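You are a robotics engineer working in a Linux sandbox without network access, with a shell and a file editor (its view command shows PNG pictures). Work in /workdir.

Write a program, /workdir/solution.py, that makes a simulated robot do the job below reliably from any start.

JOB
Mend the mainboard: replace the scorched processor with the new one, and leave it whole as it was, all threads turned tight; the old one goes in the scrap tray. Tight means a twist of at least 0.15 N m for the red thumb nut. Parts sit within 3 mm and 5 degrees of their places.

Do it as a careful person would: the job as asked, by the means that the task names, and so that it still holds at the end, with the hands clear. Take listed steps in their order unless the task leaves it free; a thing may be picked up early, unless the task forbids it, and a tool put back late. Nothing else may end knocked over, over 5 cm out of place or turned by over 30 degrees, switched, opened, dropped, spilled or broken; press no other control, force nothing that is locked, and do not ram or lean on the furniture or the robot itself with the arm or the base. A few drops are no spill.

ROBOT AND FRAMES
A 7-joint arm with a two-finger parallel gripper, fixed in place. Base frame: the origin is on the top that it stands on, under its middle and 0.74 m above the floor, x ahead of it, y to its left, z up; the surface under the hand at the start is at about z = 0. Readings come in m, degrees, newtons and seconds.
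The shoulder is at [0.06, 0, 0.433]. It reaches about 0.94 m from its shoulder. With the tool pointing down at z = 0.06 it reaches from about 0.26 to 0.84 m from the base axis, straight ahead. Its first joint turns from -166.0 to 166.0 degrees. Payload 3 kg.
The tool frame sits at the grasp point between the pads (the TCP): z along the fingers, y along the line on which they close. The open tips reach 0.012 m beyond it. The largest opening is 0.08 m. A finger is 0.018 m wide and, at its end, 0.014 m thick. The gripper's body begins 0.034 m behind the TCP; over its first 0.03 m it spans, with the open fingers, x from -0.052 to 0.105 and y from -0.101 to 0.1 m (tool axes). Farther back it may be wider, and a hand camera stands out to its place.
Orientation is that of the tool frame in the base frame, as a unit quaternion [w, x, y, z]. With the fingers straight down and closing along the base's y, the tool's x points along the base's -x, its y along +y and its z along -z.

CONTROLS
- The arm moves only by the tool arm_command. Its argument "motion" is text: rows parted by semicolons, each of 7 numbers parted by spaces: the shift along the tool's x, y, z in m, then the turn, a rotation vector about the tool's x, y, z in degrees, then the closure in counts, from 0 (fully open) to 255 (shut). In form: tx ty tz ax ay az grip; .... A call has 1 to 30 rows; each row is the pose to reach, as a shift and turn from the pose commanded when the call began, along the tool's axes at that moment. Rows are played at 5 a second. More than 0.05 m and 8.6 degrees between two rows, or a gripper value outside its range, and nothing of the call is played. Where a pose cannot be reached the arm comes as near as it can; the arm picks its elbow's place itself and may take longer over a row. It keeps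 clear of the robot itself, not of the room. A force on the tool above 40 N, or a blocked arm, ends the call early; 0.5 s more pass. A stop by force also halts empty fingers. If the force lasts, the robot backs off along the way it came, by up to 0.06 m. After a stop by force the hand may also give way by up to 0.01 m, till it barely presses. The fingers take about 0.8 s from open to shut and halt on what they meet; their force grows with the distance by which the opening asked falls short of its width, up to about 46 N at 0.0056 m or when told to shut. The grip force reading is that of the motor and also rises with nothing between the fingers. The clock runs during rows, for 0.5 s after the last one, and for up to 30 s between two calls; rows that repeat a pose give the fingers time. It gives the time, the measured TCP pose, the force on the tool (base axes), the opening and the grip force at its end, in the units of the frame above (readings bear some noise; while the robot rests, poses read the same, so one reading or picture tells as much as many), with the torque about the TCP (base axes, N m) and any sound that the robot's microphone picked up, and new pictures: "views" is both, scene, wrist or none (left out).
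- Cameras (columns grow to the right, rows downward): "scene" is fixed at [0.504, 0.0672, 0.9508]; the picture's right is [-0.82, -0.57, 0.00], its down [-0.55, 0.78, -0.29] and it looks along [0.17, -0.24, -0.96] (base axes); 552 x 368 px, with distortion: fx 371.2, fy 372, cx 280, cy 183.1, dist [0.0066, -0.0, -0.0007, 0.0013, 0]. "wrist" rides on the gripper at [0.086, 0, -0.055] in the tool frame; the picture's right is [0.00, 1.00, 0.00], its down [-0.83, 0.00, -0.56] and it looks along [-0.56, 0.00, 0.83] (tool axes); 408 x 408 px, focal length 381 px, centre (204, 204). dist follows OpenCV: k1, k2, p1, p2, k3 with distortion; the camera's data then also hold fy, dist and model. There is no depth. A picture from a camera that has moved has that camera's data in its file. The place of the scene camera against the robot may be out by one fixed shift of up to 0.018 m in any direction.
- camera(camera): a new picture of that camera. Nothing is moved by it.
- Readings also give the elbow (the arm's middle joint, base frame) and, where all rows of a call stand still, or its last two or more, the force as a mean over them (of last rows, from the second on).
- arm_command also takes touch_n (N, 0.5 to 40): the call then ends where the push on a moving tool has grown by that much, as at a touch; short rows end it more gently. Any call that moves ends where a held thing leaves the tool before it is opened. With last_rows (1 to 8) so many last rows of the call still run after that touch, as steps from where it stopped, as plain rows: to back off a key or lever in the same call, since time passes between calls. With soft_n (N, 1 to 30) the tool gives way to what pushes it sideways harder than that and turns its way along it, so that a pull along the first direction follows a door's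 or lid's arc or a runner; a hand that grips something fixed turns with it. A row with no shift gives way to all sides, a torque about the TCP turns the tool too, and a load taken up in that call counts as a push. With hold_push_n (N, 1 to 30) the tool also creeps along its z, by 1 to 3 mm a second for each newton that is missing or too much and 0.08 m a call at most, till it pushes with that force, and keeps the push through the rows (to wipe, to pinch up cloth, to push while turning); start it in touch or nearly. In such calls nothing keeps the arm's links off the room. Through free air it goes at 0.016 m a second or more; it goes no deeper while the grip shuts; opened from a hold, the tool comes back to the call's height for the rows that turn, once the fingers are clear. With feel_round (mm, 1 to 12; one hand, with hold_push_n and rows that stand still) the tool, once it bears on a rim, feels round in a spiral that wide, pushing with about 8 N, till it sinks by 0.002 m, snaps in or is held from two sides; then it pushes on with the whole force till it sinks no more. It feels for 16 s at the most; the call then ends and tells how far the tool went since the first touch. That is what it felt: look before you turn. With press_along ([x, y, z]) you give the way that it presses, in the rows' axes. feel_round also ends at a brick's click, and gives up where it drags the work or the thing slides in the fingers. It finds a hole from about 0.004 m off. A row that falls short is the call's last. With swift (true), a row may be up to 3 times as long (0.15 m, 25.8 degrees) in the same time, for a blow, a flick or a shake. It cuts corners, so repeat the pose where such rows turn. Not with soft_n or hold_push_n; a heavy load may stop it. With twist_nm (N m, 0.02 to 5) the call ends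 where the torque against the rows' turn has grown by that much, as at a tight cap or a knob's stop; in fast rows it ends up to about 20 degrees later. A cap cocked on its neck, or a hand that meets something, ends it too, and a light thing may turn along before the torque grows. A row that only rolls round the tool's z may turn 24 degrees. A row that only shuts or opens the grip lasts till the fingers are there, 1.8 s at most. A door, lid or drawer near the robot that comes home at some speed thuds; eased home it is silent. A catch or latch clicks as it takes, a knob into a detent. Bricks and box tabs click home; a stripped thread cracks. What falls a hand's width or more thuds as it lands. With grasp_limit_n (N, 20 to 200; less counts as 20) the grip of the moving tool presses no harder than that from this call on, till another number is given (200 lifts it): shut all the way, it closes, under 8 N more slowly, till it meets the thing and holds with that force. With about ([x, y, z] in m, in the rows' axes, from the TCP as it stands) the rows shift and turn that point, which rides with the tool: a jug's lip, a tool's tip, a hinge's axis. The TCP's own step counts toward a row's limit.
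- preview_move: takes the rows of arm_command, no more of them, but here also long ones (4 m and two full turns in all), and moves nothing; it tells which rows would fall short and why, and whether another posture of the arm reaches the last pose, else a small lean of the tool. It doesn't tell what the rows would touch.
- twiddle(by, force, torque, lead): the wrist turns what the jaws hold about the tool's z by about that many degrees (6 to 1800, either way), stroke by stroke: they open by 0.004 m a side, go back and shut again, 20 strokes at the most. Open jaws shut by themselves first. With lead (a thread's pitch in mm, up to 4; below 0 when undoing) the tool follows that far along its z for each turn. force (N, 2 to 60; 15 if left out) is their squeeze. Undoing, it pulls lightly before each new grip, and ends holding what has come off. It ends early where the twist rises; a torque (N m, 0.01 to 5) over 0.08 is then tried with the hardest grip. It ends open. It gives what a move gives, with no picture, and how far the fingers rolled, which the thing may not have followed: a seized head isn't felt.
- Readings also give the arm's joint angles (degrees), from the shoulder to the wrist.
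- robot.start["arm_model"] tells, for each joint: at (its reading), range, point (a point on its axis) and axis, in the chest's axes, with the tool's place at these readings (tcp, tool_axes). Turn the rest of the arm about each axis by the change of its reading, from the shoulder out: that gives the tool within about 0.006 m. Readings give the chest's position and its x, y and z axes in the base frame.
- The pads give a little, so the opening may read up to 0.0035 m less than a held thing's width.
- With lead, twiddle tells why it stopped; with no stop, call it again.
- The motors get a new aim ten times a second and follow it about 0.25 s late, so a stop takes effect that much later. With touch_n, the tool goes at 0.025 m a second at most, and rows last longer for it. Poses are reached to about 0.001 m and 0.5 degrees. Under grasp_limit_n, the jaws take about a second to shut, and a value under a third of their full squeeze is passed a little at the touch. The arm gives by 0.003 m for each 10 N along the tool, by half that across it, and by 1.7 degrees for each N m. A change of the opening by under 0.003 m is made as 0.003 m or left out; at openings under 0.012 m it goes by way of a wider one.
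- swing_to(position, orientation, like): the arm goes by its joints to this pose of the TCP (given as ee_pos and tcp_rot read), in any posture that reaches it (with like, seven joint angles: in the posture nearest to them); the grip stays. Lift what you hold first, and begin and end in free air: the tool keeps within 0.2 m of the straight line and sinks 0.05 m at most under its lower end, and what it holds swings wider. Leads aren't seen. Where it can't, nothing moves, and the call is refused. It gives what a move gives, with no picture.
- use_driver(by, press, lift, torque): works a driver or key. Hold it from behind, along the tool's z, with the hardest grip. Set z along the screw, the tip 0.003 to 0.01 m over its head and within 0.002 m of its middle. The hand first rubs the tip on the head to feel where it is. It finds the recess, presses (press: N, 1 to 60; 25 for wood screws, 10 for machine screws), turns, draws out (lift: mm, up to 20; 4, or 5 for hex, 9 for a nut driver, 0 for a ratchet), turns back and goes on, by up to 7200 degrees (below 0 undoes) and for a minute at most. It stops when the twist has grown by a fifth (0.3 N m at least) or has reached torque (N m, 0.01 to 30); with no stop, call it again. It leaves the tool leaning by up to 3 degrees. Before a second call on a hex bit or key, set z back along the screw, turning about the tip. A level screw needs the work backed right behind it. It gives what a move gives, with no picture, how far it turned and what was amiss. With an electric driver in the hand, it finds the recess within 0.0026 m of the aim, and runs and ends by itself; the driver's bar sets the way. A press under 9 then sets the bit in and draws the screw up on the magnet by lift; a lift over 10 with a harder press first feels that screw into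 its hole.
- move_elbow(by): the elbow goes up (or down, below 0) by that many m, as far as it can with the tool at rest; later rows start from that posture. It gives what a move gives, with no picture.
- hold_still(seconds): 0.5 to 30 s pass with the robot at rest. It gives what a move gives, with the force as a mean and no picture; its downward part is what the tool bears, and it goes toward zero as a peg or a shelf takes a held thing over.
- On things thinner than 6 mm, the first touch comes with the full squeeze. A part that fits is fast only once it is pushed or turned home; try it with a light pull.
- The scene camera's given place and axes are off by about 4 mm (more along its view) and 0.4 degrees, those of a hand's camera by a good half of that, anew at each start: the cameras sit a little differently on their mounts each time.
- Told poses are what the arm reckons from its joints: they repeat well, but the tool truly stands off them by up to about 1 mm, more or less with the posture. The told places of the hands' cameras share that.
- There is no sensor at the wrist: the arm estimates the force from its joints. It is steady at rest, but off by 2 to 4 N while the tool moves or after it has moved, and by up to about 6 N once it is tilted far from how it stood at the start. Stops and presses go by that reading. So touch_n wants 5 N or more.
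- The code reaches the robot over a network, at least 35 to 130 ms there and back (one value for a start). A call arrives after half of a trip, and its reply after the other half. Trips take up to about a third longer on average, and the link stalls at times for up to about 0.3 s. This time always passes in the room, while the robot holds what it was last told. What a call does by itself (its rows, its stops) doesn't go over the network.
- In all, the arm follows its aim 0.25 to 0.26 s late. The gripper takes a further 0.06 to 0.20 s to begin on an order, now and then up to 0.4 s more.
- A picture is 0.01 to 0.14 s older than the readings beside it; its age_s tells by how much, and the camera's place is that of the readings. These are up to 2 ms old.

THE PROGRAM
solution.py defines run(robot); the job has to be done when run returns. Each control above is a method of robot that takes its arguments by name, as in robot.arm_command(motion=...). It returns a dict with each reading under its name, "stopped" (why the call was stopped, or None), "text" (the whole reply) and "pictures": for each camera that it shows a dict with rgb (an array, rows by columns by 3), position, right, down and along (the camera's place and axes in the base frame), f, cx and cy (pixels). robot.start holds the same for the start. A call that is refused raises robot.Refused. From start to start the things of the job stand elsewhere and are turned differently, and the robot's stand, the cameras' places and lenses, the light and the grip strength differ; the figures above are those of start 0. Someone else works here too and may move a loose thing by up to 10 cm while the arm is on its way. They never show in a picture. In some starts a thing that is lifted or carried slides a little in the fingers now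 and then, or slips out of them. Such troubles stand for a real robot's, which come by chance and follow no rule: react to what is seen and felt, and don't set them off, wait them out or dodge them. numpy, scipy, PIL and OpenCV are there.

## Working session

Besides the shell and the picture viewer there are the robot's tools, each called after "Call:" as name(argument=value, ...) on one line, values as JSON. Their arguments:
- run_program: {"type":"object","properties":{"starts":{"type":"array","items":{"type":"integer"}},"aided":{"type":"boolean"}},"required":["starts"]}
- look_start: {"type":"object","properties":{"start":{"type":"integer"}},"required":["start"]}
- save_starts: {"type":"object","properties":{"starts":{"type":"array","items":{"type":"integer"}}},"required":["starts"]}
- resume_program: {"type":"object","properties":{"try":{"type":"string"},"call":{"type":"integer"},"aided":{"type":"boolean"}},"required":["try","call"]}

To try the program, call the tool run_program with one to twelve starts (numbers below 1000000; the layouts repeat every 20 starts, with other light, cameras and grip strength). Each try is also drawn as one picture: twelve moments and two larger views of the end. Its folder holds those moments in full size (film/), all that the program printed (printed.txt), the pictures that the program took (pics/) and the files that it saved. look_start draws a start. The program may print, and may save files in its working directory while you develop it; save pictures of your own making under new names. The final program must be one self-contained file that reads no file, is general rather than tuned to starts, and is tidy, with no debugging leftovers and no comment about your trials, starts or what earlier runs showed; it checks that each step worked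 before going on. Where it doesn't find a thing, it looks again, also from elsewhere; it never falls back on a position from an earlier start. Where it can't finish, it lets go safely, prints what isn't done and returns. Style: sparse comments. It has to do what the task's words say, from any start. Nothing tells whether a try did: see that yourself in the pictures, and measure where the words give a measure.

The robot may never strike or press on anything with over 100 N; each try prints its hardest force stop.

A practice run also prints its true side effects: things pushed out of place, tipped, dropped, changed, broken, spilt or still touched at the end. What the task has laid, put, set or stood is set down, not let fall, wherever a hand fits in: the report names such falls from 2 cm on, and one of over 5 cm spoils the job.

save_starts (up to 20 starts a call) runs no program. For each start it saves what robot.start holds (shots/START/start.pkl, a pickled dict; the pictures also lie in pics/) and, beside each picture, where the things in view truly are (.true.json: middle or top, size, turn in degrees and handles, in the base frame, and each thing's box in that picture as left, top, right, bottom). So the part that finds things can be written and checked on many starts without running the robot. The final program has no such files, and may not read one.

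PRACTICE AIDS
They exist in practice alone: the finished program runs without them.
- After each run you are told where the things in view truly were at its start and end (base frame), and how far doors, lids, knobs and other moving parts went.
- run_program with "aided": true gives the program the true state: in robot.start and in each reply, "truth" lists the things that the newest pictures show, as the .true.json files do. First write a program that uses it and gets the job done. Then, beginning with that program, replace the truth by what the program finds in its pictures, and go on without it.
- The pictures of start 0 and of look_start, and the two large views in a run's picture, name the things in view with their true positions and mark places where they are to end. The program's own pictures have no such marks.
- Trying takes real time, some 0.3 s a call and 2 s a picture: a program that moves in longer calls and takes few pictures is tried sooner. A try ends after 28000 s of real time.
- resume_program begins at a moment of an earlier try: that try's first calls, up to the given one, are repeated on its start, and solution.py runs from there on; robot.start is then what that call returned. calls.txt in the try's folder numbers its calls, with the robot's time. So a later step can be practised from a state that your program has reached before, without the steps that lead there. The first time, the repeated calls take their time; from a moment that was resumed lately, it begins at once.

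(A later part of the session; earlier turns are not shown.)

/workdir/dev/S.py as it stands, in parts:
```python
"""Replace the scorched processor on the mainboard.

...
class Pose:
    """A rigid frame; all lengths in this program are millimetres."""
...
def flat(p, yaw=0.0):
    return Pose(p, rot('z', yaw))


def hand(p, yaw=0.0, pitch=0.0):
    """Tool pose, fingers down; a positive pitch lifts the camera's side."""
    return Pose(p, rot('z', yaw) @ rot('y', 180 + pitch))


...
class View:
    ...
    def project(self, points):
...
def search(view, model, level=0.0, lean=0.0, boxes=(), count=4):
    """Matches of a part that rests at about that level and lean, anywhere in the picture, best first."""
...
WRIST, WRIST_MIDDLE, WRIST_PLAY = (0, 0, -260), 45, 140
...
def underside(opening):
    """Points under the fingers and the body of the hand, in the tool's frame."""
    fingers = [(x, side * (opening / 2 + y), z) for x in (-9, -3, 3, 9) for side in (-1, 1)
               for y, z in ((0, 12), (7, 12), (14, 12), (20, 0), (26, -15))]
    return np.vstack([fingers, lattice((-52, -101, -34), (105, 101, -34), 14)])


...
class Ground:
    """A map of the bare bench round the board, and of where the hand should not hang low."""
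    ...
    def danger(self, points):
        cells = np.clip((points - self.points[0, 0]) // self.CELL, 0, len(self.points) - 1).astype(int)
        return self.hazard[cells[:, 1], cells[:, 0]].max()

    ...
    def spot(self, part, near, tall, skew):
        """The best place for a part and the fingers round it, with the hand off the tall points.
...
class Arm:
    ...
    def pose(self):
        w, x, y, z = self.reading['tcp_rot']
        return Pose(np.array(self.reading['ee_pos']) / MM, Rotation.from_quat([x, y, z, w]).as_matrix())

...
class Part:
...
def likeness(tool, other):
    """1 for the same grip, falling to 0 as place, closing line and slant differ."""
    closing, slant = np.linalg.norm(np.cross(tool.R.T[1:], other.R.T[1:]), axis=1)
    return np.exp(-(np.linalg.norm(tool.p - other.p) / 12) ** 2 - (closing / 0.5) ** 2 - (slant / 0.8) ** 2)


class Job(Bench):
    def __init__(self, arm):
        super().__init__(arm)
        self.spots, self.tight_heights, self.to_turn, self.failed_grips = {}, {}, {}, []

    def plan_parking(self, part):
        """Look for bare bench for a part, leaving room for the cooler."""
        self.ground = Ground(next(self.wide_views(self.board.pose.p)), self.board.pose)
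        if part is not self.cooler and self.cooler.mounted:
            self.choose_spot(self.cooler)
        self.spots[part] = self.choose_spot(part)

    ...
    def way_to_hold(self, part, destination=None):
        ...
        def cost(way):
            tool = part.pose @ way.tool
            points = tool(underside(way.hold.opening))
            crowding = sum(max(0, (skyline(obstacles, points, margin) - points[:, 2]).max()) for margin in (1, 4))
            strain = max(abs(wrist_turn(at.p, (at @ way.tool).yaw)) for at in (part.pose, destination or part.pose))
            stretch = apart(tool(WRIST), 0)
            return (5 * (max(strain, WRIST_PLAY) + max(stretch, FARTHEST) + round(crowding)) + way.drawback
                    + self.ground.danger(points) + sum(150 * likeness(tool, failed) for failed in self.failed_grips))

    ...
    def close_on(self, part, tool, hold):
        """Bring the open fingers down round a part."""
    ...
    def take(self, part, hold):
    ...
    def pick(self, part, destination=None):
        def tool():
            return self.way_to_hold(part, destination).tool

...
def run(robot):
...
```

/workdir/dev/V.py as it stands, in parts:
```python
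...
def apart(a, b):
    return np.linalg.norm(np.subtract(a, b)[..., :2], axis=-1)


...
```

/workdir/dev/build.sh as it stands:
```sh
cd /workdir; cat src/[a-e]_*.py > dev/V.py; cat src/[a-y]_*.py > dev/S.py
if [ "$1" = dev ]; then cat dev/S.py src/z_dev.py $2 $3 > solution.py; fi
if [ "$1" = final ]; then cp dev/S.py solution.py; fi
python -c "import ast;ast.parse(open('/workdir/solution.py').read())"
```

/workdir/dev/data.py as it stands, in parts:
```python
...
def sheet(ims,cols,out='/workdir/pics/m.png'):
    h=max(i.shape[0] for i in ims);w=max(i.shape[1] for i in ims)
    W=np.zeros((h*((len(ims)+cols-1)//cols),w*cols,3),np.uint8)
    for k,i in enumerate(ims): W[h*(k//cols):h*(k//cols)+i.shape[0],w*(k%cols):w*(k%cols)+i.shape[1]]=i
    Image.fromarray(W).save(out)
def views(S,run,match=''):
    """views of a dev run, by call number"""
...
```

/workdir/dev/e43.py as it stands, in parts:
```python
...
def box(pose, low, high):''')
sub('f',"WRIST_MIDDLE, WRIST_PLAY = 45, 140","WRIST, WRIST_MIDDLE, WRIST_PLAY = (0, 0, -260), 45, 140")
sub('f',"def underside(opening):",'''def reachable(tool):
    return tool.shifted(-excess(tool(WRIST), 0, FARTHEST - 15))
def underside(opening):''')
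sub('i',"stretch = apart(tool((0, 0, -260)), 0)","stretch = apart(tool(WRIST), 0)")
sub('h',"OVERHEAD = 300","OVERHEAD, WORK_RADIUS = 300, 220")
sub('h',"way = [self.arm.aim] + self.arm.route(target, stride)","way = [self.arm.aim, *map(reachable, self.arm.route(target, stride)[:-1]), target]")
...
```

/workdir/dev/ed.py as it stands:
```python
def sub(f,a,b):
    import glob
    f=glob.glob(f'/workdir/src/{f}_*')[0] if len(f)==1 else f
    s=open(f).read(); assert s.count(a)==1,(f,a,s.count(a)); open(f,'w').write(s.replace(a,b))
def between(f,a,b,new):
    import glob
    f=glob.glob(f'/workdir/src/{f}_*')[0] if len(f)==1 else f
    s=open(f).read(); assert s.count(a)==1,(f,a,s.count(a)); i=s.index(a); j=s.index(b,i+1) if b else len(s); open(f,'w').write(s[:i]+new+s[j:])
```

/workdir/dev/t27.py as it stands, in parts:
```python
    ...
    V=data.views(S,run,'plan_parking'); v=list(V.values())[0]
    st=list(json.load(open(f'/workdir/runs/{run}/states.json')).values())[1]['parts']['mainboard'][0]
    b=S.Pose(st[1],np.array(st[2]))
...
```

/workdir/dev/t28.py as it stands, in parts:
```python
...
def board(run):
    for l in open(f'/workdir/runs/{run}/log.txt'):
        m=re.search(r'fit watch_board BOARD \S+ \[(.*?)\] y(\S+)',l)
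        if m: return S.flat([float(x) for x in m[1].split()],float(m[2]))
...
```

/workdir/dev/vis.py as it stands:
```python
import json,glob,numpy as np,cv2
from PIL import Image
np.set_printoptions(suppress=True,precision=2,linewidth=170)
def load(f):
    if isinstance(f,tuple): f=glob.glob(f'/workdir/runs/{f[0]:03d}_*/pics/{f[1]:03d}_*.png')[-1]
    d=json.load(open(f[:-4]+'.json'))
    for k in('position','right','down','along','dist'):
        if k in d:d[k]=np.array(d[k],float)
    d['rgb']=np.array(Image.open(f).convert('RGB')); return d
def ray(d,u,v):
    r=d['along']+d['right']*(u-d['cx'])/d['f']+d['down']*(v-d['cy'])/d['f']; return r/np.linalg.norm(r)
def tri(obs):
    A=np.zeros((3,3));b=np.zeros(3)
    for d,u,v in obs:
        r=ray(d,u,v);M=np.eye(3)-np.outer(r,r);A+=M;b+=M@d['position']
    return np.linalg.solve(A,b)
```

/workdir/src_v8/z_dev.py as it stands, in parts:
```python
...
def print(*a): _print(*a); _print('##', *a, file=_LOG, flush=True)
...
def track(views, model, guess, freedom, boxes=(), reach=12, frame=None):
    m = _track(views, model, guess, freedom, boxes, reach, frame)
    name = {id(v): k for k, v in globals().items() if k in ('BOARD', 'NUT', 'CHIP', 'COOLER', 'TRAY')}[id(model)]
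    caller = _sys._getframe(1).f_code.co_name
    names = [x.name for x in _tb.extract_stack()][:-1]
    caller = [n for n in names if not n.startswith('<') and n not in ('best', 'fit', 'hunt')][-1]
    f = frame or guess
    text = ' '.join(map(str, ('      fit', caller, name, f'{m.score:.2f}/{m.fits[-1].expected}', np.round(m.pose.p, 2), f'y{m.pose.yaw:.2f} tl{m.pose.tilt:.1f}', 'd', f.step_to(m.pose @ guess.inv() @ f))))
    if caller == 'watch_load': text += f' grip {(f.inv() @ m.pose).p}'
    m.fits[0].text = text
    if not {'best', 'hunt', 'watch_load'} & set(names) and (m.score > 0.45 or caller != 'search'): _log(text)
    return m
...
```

View /tmp/m.png

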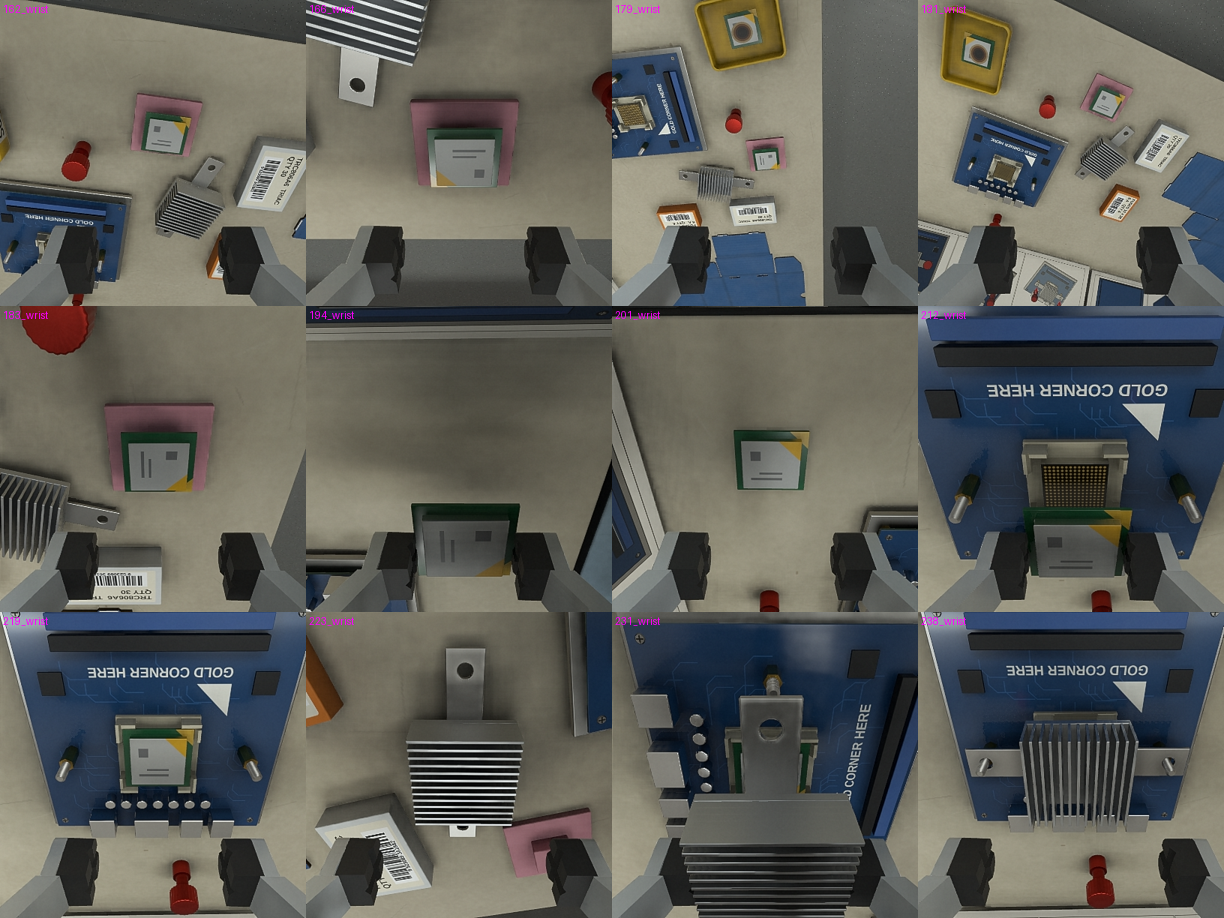

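View /tmp/m2.png

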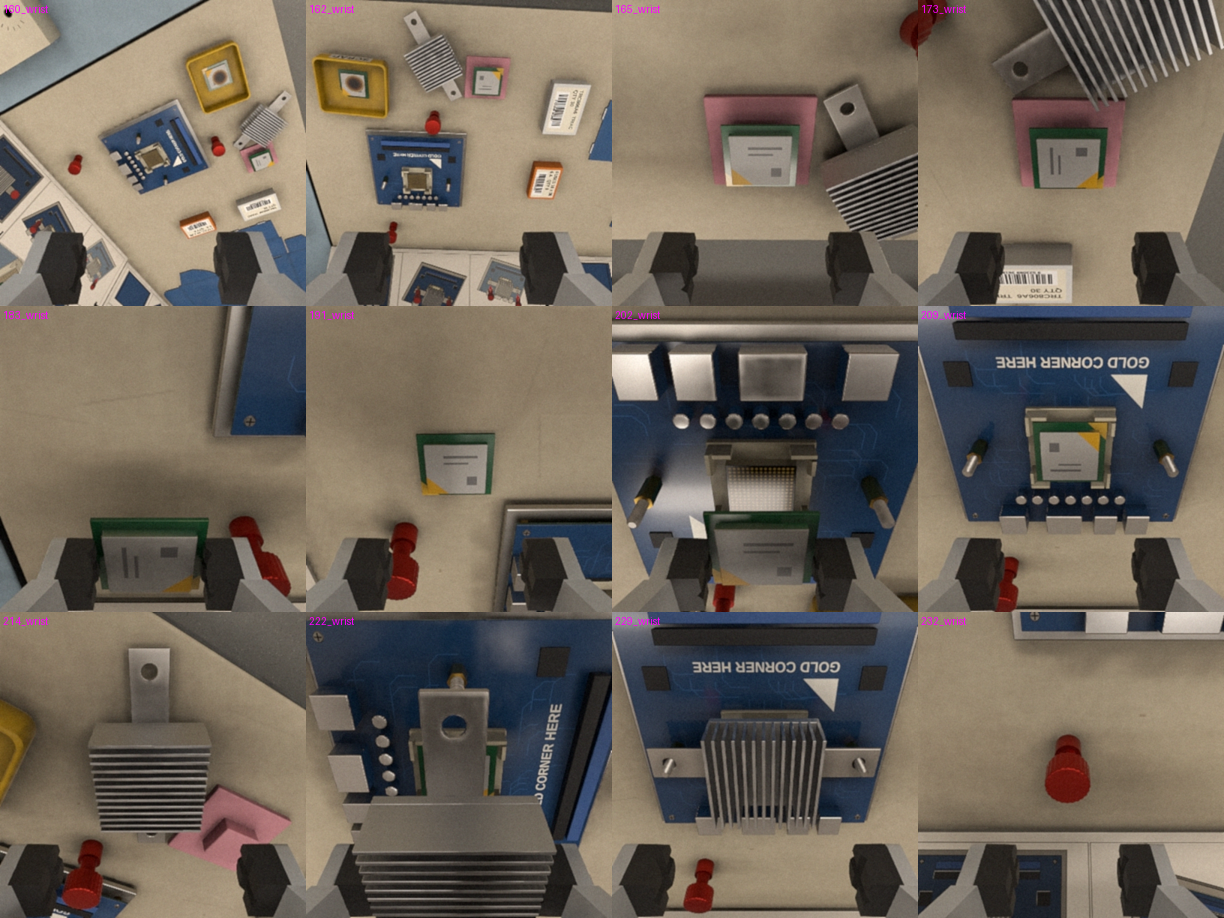

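```bash
cd /workdir && cp solution.py dev/final_032.py && cp -r src src_v9 && ls dev && cat dev/data.py | head -60
```

```text
S.py
S3.py
S5.py
V.py
after.sh
base.py
build.sh
crop.py
data.py
drops.py
e30.py
e31.py
e32.py
e33.py
e34.py
e35.py
e36.py
e37.py
e38.py
e39.py
e40.py
e41.py
e42.py
e43.py
e44.py
e45.py
ed.py
final_032.py
fitboard.py
fitparts.py
last.sh
lg.sh
mont.py
moved.py
pv.py
s2.sh
sum.sh
t1.py
t10.py
t11.py
t12.py
t13.py
t14.py
t15.py
t16.py
t17.py
t18.py
t2.py
t20.py
t21.py
t22.py
t23.py
t24.py
t25.py
t26.py
t27.py
t28.py
t29.py
t3.py
t30.py
t31.py
t32.py
t33.py
t34.py
t35.py
t36.py
t37.py
t38.py
t39.py
t4.py
t5.py
t6.py
t7.py
t8.py
t9.py
tw.py
tw2.py
tw3.py
tw4.py
tws.py
v_core.py
v_models.py
vis.py
x1.py
x2.py
x_drop.py
x_mode.py
x_mode2.py
x_tq.py
import json,glob,re,numpy as np,cv2
from PIL import Image
from vis import load
def CAM(S): return S.Pose([86.15,-.05,-53.9],S.Rotation.from_matrix(np.array([[0,-.8269,-.5624],[1,0,0],[0,-.5624,.8269]])).as_matrix())
def toolpose(S,d):
    """tool pose from camera pose with the mount of the run's first picture (nominal if unknown)"""
    cam=S.View(d).told
    nom=S.Pose([85.7,0,-54.5],np.array([[0,-.8265,-.5628],[1,0,0],[0,-.5628,.8265]]))
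    return cam@nom.inv()
def runviews(S,run):
    log=json.load(open(f'/workdir/runs/{run}/log.json'))
    fs=sorted(glob.glob(f'/workdir/runs/{run}/pics/*wrist.png'))[1:]
    out=[]
    for f,l in zip(fs,log):
        q=l['q']; tool=S.Pose(np.array(l['p'])*1e3,S.Rotation.from_quat([q[1],q[2],q[3],q[0]]).as_matrix())
        v=S.View(load(f),tool=tool,width=l['w']*1e3); v.truth=l['truth']; v.name=f; out.append(v)
    return out
def fview(S,f,w):
    d=load(f); v=S.View(d,tool=toolpose(S,d),width=w); v.name=str(f); return v
def draw(ms,scale=2,k=-1):
    fits=[m.fits[k] for m in ms]
    v=fits[0].view
    im=cv2.resize(v.rgb.astype(np.uint8),None,fx=scale,fy=scale,interpolation=cv2.INTER_CUBIC)
    for f in fits:
        uv=(v.project(f.pose(f.points))+.5)*scale-.5; m=np.abs(f.misses())
        for p,e in zip(uv,m):
            cv2.circle(im,(int(p[0]*16),int(p[1]*16)),20,(0,255,0) if e<0.6 else (255,255,0) if e<1.2 else (255,0,255),-1,cv2.LINE_AA,4)
    cv2.putText(im,' '.join(f'{f.score:.2f}' for f in ms),(5,20),0,.7,(255,0,255),2)
    return im
def sheet(ims,cols,out='/workdir/pics/m.png'):
    h=max(i.shape[0] for i in ims);w=max(i.shape[1] for i in ims)
    W=np.zeros((h*((len(ims)+cols-1)//cols),w*cols,3),np.uint8)
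    for k,i in enumerate(ims): W[h*(k//cols):h*(k//cols)+i.shape[0],w*(k%cols):w*(k%cols)+i.shape[1]]=i
    Image.fromarray(W).save(out)
def views(S,run,match=''):
    """views of a dev run, by call number"""
    L=json.load(open(f'/workdir/runs/{run}/views.json')); out={}
    fs=[f for f in sorted(glob.glob(f'/workdir/runs/{run}/pics/*.png'),key=lambda f:int(f.split('/')[-1].split('_')[0])) if '/000_' not in f][-len(L):]
    st=[]
    for (n,l),f in list(zip(L.items(),fs))[:25]:
        if 'wrist' in f and l['where']!='skip':
            q=l['q']; tool=S.Pose(np.array(l['p'])*1e3,S.Rotation.from_quat([q[1],q[2],q[3],q[0]]).as_matrix())
            st.append(CAM(S).step_to(tool.inv()@S.View(load(f)).told))
    cam=CAM(S).nudged(np.median(st,0)); views.spread=np.std(st,0); views.med=np.median(st,0)
    for (n,l),f in zip(L.items(),fs):
        if not re.search(match,l['where']) or l['where']=='skip': continue
        q=l['q']; tool=S.Pose(np.array(l['p'])*1e3,S.Rotation.from_quat([q[1],q[2],q[3],q[0]]).as_matrix())
        v=S.View(load(f),np.array(l['mount']),S.Pose(l['cam'][0],np.array(l['cam'][1])) if 'cam' in l else cam,l['w']*1e3) if 'wrist' in f else S.View(load(f))
        v.truth=l['truth']; v.name=l['where']; v.file=f; out[int(n)]=v
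    return out
```

```bash
cd /workdir/dev && cat > t40.py <<'E'
import S,json,glob,sys,numpy as np,cv2
from data import *
from multiprocessing import Pool
def outline(im,v,pose,rects,col):
    for x0,x1,y0,y1 in rects:
        uv=v.project(pose([(x0,y0,0),(x1,y0,0),(x1,y1,0),(x0,y1,0)]))
        cv2.polylines(im,[np.int32(uv)],True,col,1,cv2.LINE_AA)
def one(run):
    V=views(S,run,'plan_parking'); st=json.load(open(f'/workdir/runs/{run}/states.json'))
    f=list(st.values())[1]['parts']['mainboard'][0]; board=S.Pose(f[1],np.array(f[2]))
    v=list(V.values())[0]; im=np.ascontiguousarray(v.rgb.astype(np.uint8)); txt=run[-3:]
    ms=S.search(v,S.CHIP,S.STAND_TOP); txt+=' chip '+' '.join(f'{m.score:.2f}' for m in ms[:2])
    for claim in (0,1):
        g=S.Ground(v,board)
        cooler=S.Part('c',S.COOLER,S.COOLER_HOLD,S.Pose()); new=S.Part('n',S.CHIP,S.CHIP_HOLD,S.Pose())
        nuts=[S.Part('n',S.NUT,S.NUT_HOLD,S.Pose((x,0,0))) for x in (-50,50)]
        if claim and ms and ms[0].score>S.LIKELY: g.claim(new,ms[0].pose)
        txt+=' |'
        for p in [cooler]+nuts:
            studs=[board(n.seat.p) for n in nuts if p in nuts and n is not p]
            s=g.spot(p,S.flat(board(p.seat.p),board.yaw),studs,0)
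            if s is None: txt+=' NONE'; continue
            g.claim(p,s); hz=g.danger(S.hand(s.p,s.yaw)(S.underside(60)))
            txt+=f' ({s.p[0]-board.p[0]:4.0f},{s.p[1]-board.p[1]:4.0f},{s.yaw:4.0f} h{hz:2.0f})'
            outline(im,v,s,p.hold.footprint,(0,255,0) if claim else (255,0,255))
    cv2.putText(im,run[-3:],(5,20),0,.6,(255,0,255),2)
    return txt,im[20:340,40:380]
runs={}
for d in sorted(glob.glob('/workdir/runs/02[34]_*')+glob.glob('/workdir/runs/031_*')): runs[int(d[-3:])%20]=d.split('/')[-1]
R=Pool(8).map(one,[runs[k] for k in sorted(runs)])
for t,_ in R: print(t)
sheet([i for _,i in R],5)
E
python t40.py
```

```text
240 chip 0.85 | ( 129,  78,  60 h 0) (  15, 123,  90 h 0) (  69,-108, -90 h 0) | ( 132,  69,  60 h 0) (  57,-123, -90 h 0) (  -3, 135, 135 h 1)
241 chip 0.87 | ( 117,-111, -90 h 0) (   3,-123, -90 h 0) ( 132,  33,  30 h 0) | ( 117,-111, -90 h 0) (   3,-123, -90 h 0) ( 132,  33,  30 h 0)
242 chip 0.91 | ( 132,  87, -30 h 0) (  21,-123, -90 h 0) (  18, 138, 150 h 1) | ( 135,  69,  60 h 0) (  21,-123, -90 h 0) (   6, 138, 165 h 2)
243 chip 0.88 | ( 147, -78, -90 h 0) (  -9,-123, -90 h 0) ( 135,  51,  60 h 0) | ( 147, -78, -90 h 0) (  -9,-123, -90 h 0) ( 135,  51,  60 h 0)
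244 chip 0.91 | ( 123,-108, -90 h 0) ( 144,  81,  45 h 0) ( 132,  24,  45 h 0) | ( 123,-108, -90 h 0) ( -12,-123, -90 h 3) ( 132,  33,  30 h 0)
245 chip 0.92 | (  72,-108,-120 h 2) ( -51,-123, -90 h 6) ( 132,  42,  75 h 0) | (  72,-108,-120 h 2) ( -51,-123, -90 h 6) ( 132,  42,  75 h 0)
246 chip 0.91 | ( 120,-108, -90 h 0) ( -51,-123, -90 h 6) ( 129,  18,  30 h 0) | ( 120,-108, -90 h 0) ( -51,-123, -90 h 6) ( 129,  18,  30 h 0)
247 chip 0.89 | ( 114,-108, -90 h 0) ( -51,-123, -90 h 3) ( 132,  33,  30 h 1) | ( 114,-108, -90 h 0) ( -51,-123, -90 h 3) ( 132,  33,  30 h 1)
248 chip 0.92 | ( 147, -78, -90 h 0) (  51,-123, -90 h 0) ( 129,  39,  30 h 0) | ( 147, -78, -90 h 0) (  51,-123, -90 h 0) ( 129,  39,  30 h 0)
249 chip 0.92 | ( 132,  84,  60 h 0) (  30, 138,  -0 h 0) (  69,-105, -90 h 0) | ( 132,  69,  60 h 0) (  51,-123, -90 h 0) (  21, 132,  -0 h 0)
250 chip 0.93 | ( 132, -96, -75 h 0) ( 138,  87,  45 h 1) ( 129,  24,  45 h 0) | ( 132, -96, -75 h 0) ( -51,-123, -90 h 3) ( 126,  27,  15 h 0)
251 chip 0.92 | (  12, 141, 135 h 1) ( -51,-123, -90 h 0) ( 111,  87,  15 h 3) | (   3, 135, 135 h 1) ( -51,-123, -90 h 0) ( 105,  66,   0 h 1)
212 chip 0.88 | ( 132,  21,  90 h 0) (  42,-123, -90 h 0) ( -60,-123, -90 h 3) | ( 132,  21,  90 h 0) (  42,-123, -90 h 0) ( -60,-123, -90 h 3)
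213 chip 0.95 | ( 132,  78,  60 h 0) (  18,-123, -90 h 0) (  69, -87, -90 h 0) | ( 132,  69,  60 h 0) (  18,-123, -90 h 0) (  69, -87, -90 h 0)
214 chip 0.91 | ( 126,-102, -90 h 0) ( -48, 123,  90 h 0) ( 135,  18,  15 h 0) | ( 126,-102, -90 h 0) ( -48, 123,  90 h 0) ( 135,  18,  15 h 0)
215 chip 0.91 | ( 132,  69,  60 h 0) (  57,-123, -90 h 0) ( -45,-123, -90 h 3) | ( 132,  66,  60 h 0) (  57,-123, -90 h 0) ( -45,-123, -90 h 3)
216 chip 0.92 | ( 135,  66,  60 h 0) (  15,-123, -90 h 0) (-126,  99, 135 h 8) | ( 135,  66,  60 h 0) (  15,-123, -90 h 0) (-126,  99, 135 h 8)
217 chip 0.91 | ( 123,  69,  60 h 9) (   3,-123, -90 h 0) (  21, 108,  75 h 0) | ( 123,  69,  60 h 9) (   3,-123, -90 h 0) (  21, 108,  75 h 0)
218 chip 0.92 | ( 126,  75,  60 h 0) ( -21,-123, -90 h 3) (  51, -96,-105 h 0) | ( 123,  69,  60 h 0) ( -21,-123, -90 h 3) (  51, -96,-105 h 0)
239 chip 0.91 | (  27, 141,  60 h 2) ( -51,-123, -90 h 3) (   0, 222, 105 h18) | ( -87,-129, -90 h29) (  15, 138,  -0 h 6) (   6, 216,  90 h15)
```

View /workdir/pics/m.png

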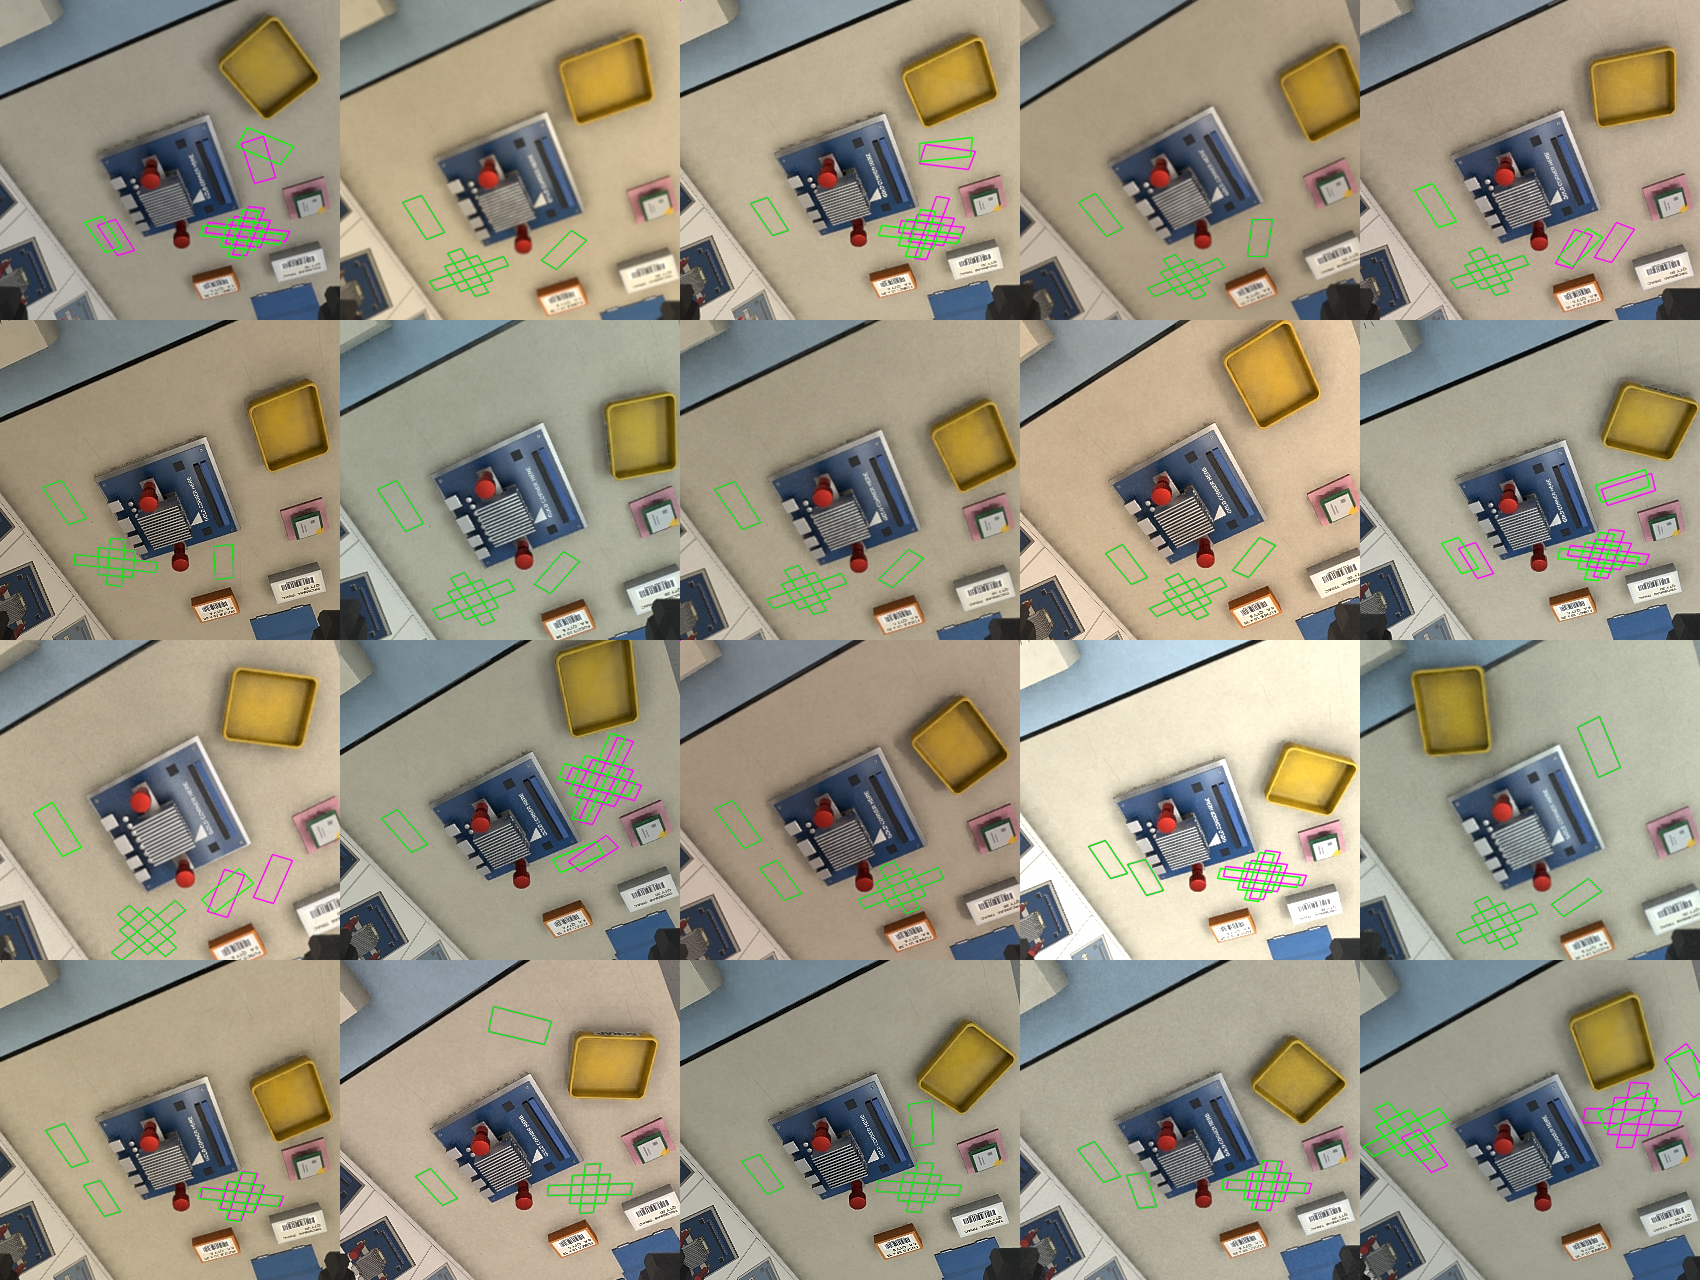

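```bash
cd /workdir/dev && sed -e 's/g.claim(new,ms\[0\].pose)/g.claims[new]=S.covered(ms[0].pose,new.hold.footprint,g.points)/' -e "s#^for d in sorted.*#for d in sorted(glob.glob('/workdir/runs/02[0134]_*')+glob.glob('/workdir/runs/031_*')):\n    if int(d.split('start')[1])%20 in (19,11,0,2): runs[(int(d.split('start')[1])%20,d)]=d.split('/')[-1]#" t40.py > t41.py && python t41.py
```

```text
multiprocessing.pool.RemoteTraceback: 
"""
Traceback (most recent call last):
  File "/workdir/dev/t41.py", line 11, in one
    v=list(V.values())[0]; im=np.ascontiguousarray(v.rgb.astype(np.uint8)); txt=run[-3:]
      ~~~~~~~~~~~~~~~~^^^
IndexError: list index out of range
"""

The above exception was the direct cause of the following exception:

Traceback (most recent call last):
  File "/workdir/dev/t41.py", line 31, in <module>
    R=Pool(8).map(one,[runs[k] for k in sorted(runs)])
IndexError: list index out of range
```

View /workdir/pics/m.png

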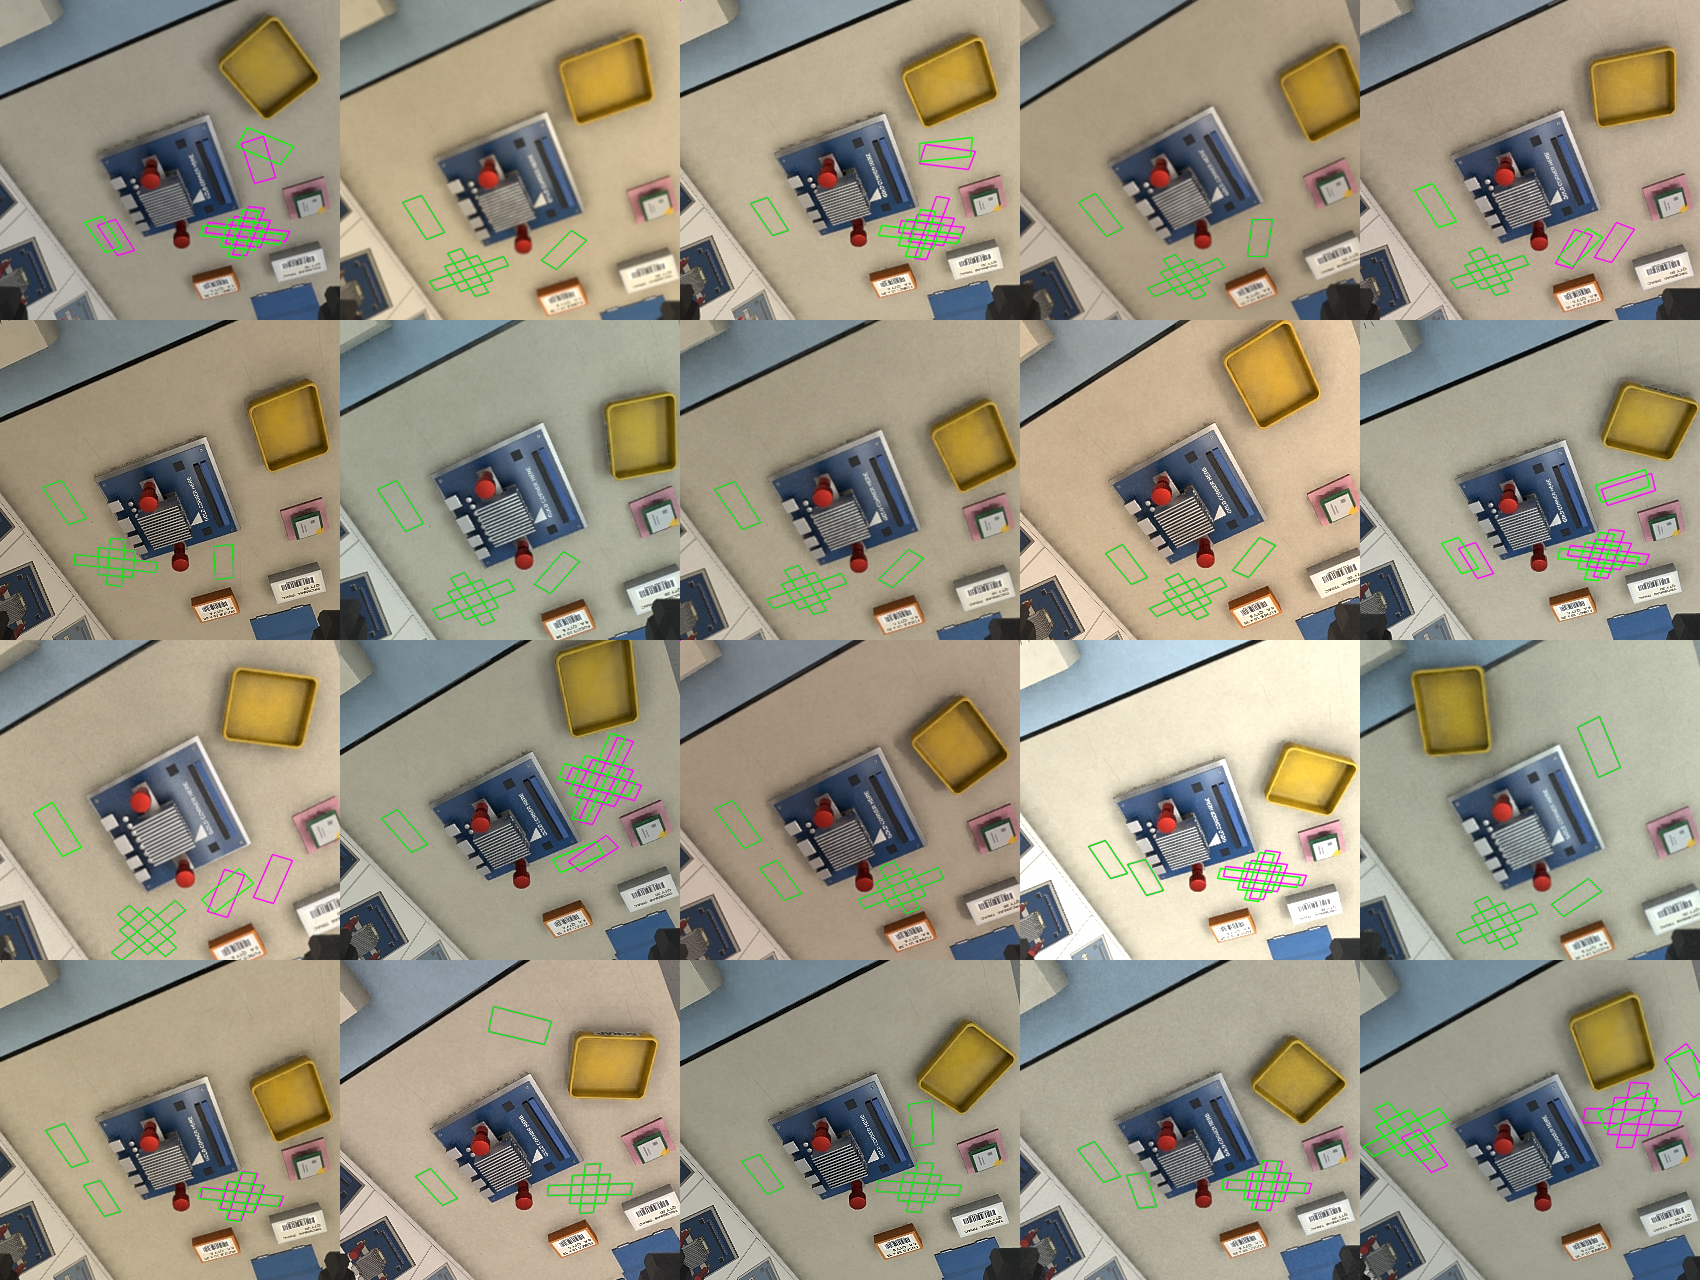

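```bash
cd /workdir/dev && sed -i 's/02\[0134\]/02[134]/' t41.py && python t41.py
```

```text
200 chip 0.86 | ( 132,  87, -15 h 0) (  15, 126, 105 h 0) (  69,-105, -90 h 0) | ( 135,  87, -15 h 0) (  57,-123, -90 h 0) (  18, 129,  60 h 0)
240 chip 0.85 | ( 129,  78,  60 h 0) (  15, 123,  90 h 0) (  69,-108, -90 h 0) | ( 129,  78,  60 h 0) (  57,-123, -90 h 0) (  18, 129,  60 h 0)
202 chip 0.91 | ( 129,  78,  60 h 0) (  21,-123, -90 h 0) (  30, 129,  45 h 0) | ( 129,  78,  60 h 0) (  21,-123, -90 h 0) (  30, 129,  45 h 0)
222 chip 0.92 | ( 129,  75,  60 h 0) (  21,-123, -90 h 0) (  30, 132,  45 h 1) | ( 129,  75,  60 h 0) (  21,-123, -90 h 0) (  30, 126,  45 h 0)
242 chip 0.91 | ( 132,  87, -30 h 0) (  21,-123, -90 h 0) (  18, 138, 150 h 1) | ( 132,  78,  60 h 0) (  21,-123, -90 h 0) (  30, 129,  45 h 0)
211 chip 0.86 | (  18, 138, 150 h 2) ( -39,-123, -90 h 0) ( 111,  81,  -0 h 3) | (   0, 150, 105 h 2) ( -39,-123, -90 h 0) ( 111,  81,  30 h 0)
251 chip 0.92 | (  12, 141, 135 h 1) ( -51,-123, -90 h 0) ( 111,  87,  15 h 3) | (  -3, 144, 120 h 1) ( -51,-123, -90 h 0) ( 111,  84,  45 h 0)
119 chip 0.91 | (  24, 144,  60 h 2) ( -51,-123, -90 h 1) ( -27, -90,  90 h21) | ( -99,-117,   0 h45) (  15, 144,   0 h 7) (  69, 105,  60 h 0)
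219 chip 0.89 | (  24, 141,  60 h 2) ( -51,-123, -90 h 3) (   0, 222, 105 h18) | ( -87,-126, -90 h29) (  21, 138,   0 h 6) (  15, 219,  90 h17)
239 chip 0.91 | (  27, 141,  60 h 2) ( -51,-123, -90 h 3) (   0, 222, 105 h18) | ( -87,-129, -90 h29) (  21, 138,  -0 h 5) (  18, 219,  90 h18)
```

```bash
cd /workdir/dev && python - <<'E'
from ed import *
sub('i','''self.to_turn, self.failed_grips = {}, {}, {}, []''','''self.to_turn, self.blamed_grips = {}, {}, {}, {}''')
sub('i','''            stretch = apart(tool(WRIST), 0)
''','''            stretch = apart(tool(WRIST), 0)
            distrust = sum(blame * likeness(tool, failed) for failed, blame in self.blamed_grips.items())
''')
sub('i''' + sum(150 * likeness(tool, failed) for failed in self.failed_grips))''',''' + distrust)''')
sub('i','''    def pick(self, part, destination=None):
''','''    def pick(self, part, destination=None):
        """A grip that fails is shunned next time, though a level part that slips gets a second try."""
''')
sub('i','''        self.failed_grips.append(part.pose @ way.tool)
        part.astray = not part.mounted
        self.close_on(part, part.pose @ way.tool, way.hold)
        self.take(part, way.hold)
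        self.failed_grips.clear()
''','''        grip = part.pose @ way.tool
        self.blamed_grips[grip], part.astray = 150, not part.mounted
        self.close_on(part, grip, way.hold)
        if part.pose.tilt < 5:
            self.blamed_grips[grip] = 25
        self.take(part, way.hold)
        self.blamed_grips.clear()
''')
sub('f','''            hazard = cv2.dilate(self.hazard, np.uint8(body))
''','''            hazard = cv2.dilate(np.maximum(self.hazard, 2 * self.hazard - 25), np.uint8(body))
''')
E
cd .. && grep -n failed_grips src/*.py dev/x_drop.py; sh dev/build.sh; cd dev; python t41.py | cut -c1-90; cat x_drop.py
```

```text
src/i_job.py:44:        self.spots, self.tight_heights, self.to_turn, self.failed_grips = {}, {}, {}, []
src/i_job.py:70:                    + self.ground.danger(points) + sum(150 * likeness(tool, failed) for failed in self.failed_grips))
src/i_job.py:116:        self.failed_grips.append(part.pose @ way.tool)
src/i_job.py:120:        self.failed_grips.clear()
200 chip 0.86 | ( 132,  87, -15 h 0) (  15, 126, 105 h 0) (  69,-105, -90 h 0) | ( 135,  8
240 chip 0.85 | ( 129,  78,  60 h 0) (  15, 123,  90 h 0) (  69,-108, -90 h 0) | ( 129,  7
202 chip 0.91 | ( 129,  78,  60 h 0) (  21,-123, -90 h 0) (  30, 129,  45 h 0) | ( 129,  7
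222 chip 0.92 | ( 129,  75,  60 h 0) (  21,-123, -90 h 0) (  30, 132,  45 h 1) | ( 129,  7
242 chip 0.91 | ( 132,  87, -30 h 0) (  21,-123, -90 h 0) (  18, 138, 150 h 1) | ( 132,  7
211 chip 0.86 | (  18, 138, 150 h 2) ( -39,-123, -90 h 0) ( 111,  81,  -0 h 3) | (   0, 15
251 chip 0.92 | (  12, 141, 135 h 1) ( -51,-123, -90 h 0) ( 111,  87,  15 h 3) | (  -3, 14
119 chip 0.91 | (  24, 144,  60 h 2) ( -51,-123, -90 h 1) ( -27, -90,  90 h21) | ( -99,-11
219 chip 0.89 | (  24, 141,  60 h 2) ( -51,-123, -90 h 3) (   0, 222, 105 h18) | ( -87,-12
239 chip 0.91 | (  27, 141,  60 h 2) ( -51,-123, -90 h 3) (   0, 222, 105 h18) | ( -87,-12

_play = Arm.play
_D = dict(rng=None, left={})
_DROPS = {'first nut': 1, 'second nut': 1, 'cooler': 3, 'scorched processor': 2, 'new processor': 2}
_LAST = 7
def _setup(spy):
    _D['rng'] = np.random.default_rng(int(np.asarray(spy.start['pictures']['wrist']['rgb']).sum()))
    _D['left'] = dict(_DROPS)
def _play2(self, path, **options):
    job = _J[0]; rng = _D['rng']
    if job.load and self.held_width and len(path) > 3 and 'touch_n' not in options and _D['left'].get(job.load.name) and rng.random() < 0.8 and 'travel' in _where() and 'stand_up' not in _where():
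        _D['left'][job.load.name] -= 1
        k = rng.integers(1, len(path))
        path = (path + [path[-1]] * 3)[:k + 3]
        shut = [255] * k + [self.counts(self.width + 12)] * 3
        rows = [self.aim.step_to(pose) * [MM, MM, MM, 1, 1, 1] for pose in path]
        self.reading = self.robot.arm_command(motion='; '.join(' '.join(f'{v:.5f}' for v in row) + f' {c}' for row, c in zip(rows, shut)))
        self.update_aim(path[-1]); self.held_width = None
        raise Mishap('FORCED DROP ' + job.load.name)
    return _play(self, path, **options)
Arm.play = _play2
_steps = Job.steps
Job.steps = lambda self: _steps(self)[:_LAST]  File "<stdin>", line 7
    sub('i''' + sum(150 * likeness(tool, failed) for failed in self.failed_grips))''',''' + distrust)''')
                                                                                                    ^
SyntaxError: unmatched ')'
```

```bash
cd /workdir/dev && python - <<'E'
from ed import *
sub('i','''self.to_turn, self.failed_grips = {}, {}, {}, []''','''self.to_turn, self.blamed_grips = {}, {}, {}, {}''')
sub('i','''            stretch = apart(tool(WRIST), 0)
''','''            stretch = apart(tool(WRIST), 0)
            distrust = sum(blame * likeness(tool, failed) for failed, blame in self.blamed_grips.items())
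''')
sub('i',''' + sum(150 * likeness(tool, failed) for failed in self.failed_grips))''',''' + distrust)''')
sub('i','''    def pick(self, part, destination=None):
''','''    def pick(self, part, destination=None):
        """A grip that fails is shunned next time, though a level part that slips gets a second try."""
''')
sub('i','''        self.failed_grips.append(part.pose @ way.tool)
        part.astray = not part.mounted
        self.close_on(part, part.pose @ way.tool, way.hold)
        self.take(part, way.hold)
        self.failed_grips.clear()
''','''        grip = part.pose @ way.tool
        self.blamed_grips[grip], part.astray = 150, not part.mounted
        self.close_on(part, grip, way.hold)
        if part.pose.tilt < 5:
            self.blamed_grips[grip] = 25
        self.take(part, way.hold)
        self.blamed_grips.clear()
''')
sub('f','''            hazard = cv2.dilate(self.hazard, np.uint8(body))
''','''            hazard = cv2.dilate(np.maximum(self.hazard, 2 * self.hazard - 25), np.uint8(body))
''')
E
cd .. && grep -n failed_grips src/*.py dev/x_drop.py; sh dev/build.sh; cd dev; cat > t42.py <<'E'
import S,json,glob,sys,numpy as np,cv2,importlib
import final_032 as O
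from data import *
from multiprocessing import Pool
def one(run):
    txt=run[-3:]
    for M in (O,S):
        V=views(M,run,'plan_parking'); st=json.load(open(f'/workdir/runs/{run}/states.json'))
        f=list(st.values())[1]['parts']['mainboard'][0]; board=M.Pose(f[1],np.array(f[2]))
        v=list(V.values())[-1]
        g=M.Ground(v,board)
        cooler=M.Part('c',M.COOLER,M.COOLER_HOLD,M.Pose()); new=M.Part('n',M.CHIP,M.CHIP_HOLD,M.Pose())
        g.claim(cooler,g.spot(cooler,board,[],0)); txt+=' |'
        for skew in (90,-90):
            s=g.spot(new,board,[],skew)
            if s is None: txt+=' NONE'; continue
            hz=max(g.danger(M.hand(s.p,s.yaw+k)(M.underside(60))) for k in (0,skew))
            txt+=f' ({s.p[0]-board.p[0]:4.0f},{s.p[1]-board.p[1]:4.0f},{s.yaw:4.0f} h{hz:2.0f})'
    return txt
runs={}
for d in sorted(glob.glob('/workdir/runs/02[34]_*')+glob.glob('/workdir/runs/031_*')): runs[int(d[-3:])%20]=d.split('/')[-1]
for t in Pool(8).map(one,[runs[k] for k in sorted(runs)]): print(t)
E
python t42.py
```

```text
240 | (   9, 192,  30 h16) (   9, 192, 120 h16) | (   9, 192,  30 h16) (   9, 192, 120 h16)
241 | (  15, 135,  45 h 1) (  15, 135, 135 h 1) | (  15, 135,  45 h 1) (  15, 135, 135 h 1)
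242 | (-105,-120,  -0 h53) (-105,-123,  -0 h53) | ( -96,-108,  -0 h44) ( -96,-108,  -0 h44)
243 | (-108,-123, -90 h54) (-108,-123,  -0 h54) | ( -87,-111, -90 h39) ( -87,-111,  -0 h39)
244 | ( 129,  24, -45 h15) ( 129,  24,  45 h15) | ( 129,  24, -45 h15) ( 129,  24,  45 h15)
245 | (-102, -93,  -0 h50) (-102, -93,  -0 h50) | (-102, -93,  -0 h50) (-102, -93,  -0 h50)
246 | (-105, 129, 165 h21) (-105, 129,-105 h21) | (-105, 129, 165 h21) (-105, 129,-105 h21)
247 | ( 126,  24, -45 h11) ( 126,  24,  45 h11) | ( 126,  24, -45 h11) ( 126,  24,  45 h11)
248 | (  15, 138,  60 h 4) (  15, 138, 150 h 4) | (  15, 138,  60 h 4) (  15, 138, 150 h 4)
249 | (-108,-120,  -0 h56) (-105,-123,  -0 h54) | (   0,-114, -90 h42) (   0,-114,  -0 h42)
250 | (  21, 129, -45 h20) (  21, 129,  45 h20) | (  21, 129, -45 h20) (  21, 129,  45 h20)
251 | ( -99, -96,   0 h45) ( -99, -96,   0 h45) | ( -99, -96,   0 h45) ( -99, -96,   0 h45)
212 | (-108,-120,  -0 h54) (-108,-123,  -0 h54) | ( -99, -99,  -0 h45) ( -99,-114,  -0 h45)
213 | ( -96, 204,  45 h20) ( -96, 204, 135 h20) | ( -96, 204,  45 h20) ( -96, 204, 135 h20)
214 | (   6, 168,   0 h10) (   6, 168,  90 h10) | (   6, 168,   0 h10) (   6, 168,  90 h10)
215 | (-102, 204,  30 h23) (-105, 201,  30 h26) | (-102, 204,  30 h23) (-102, 204, 120 h23)
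216 | (-102, -96,  -0 h49) (-102, -96,  -0 h49) | (-102, -96,  -0 h49) (-102, -96,  -0 h49)
217 | (-105, 108,  -0 h51) (-105, 108,  -0 h51) | (-105, 108,  -0 h51) (-105, 108,  -0 h51)
218 | (-111,-123,   0 h59) (-108,-123,   0 h54) | (-117, 201,  15 h42) (-117, 201,  15 h42)
239 | (  24, 132,  60 h42) (  24, 132, 150 h42) | (  24, 132,  60 h42) (  24, 132, 150 h42)
```

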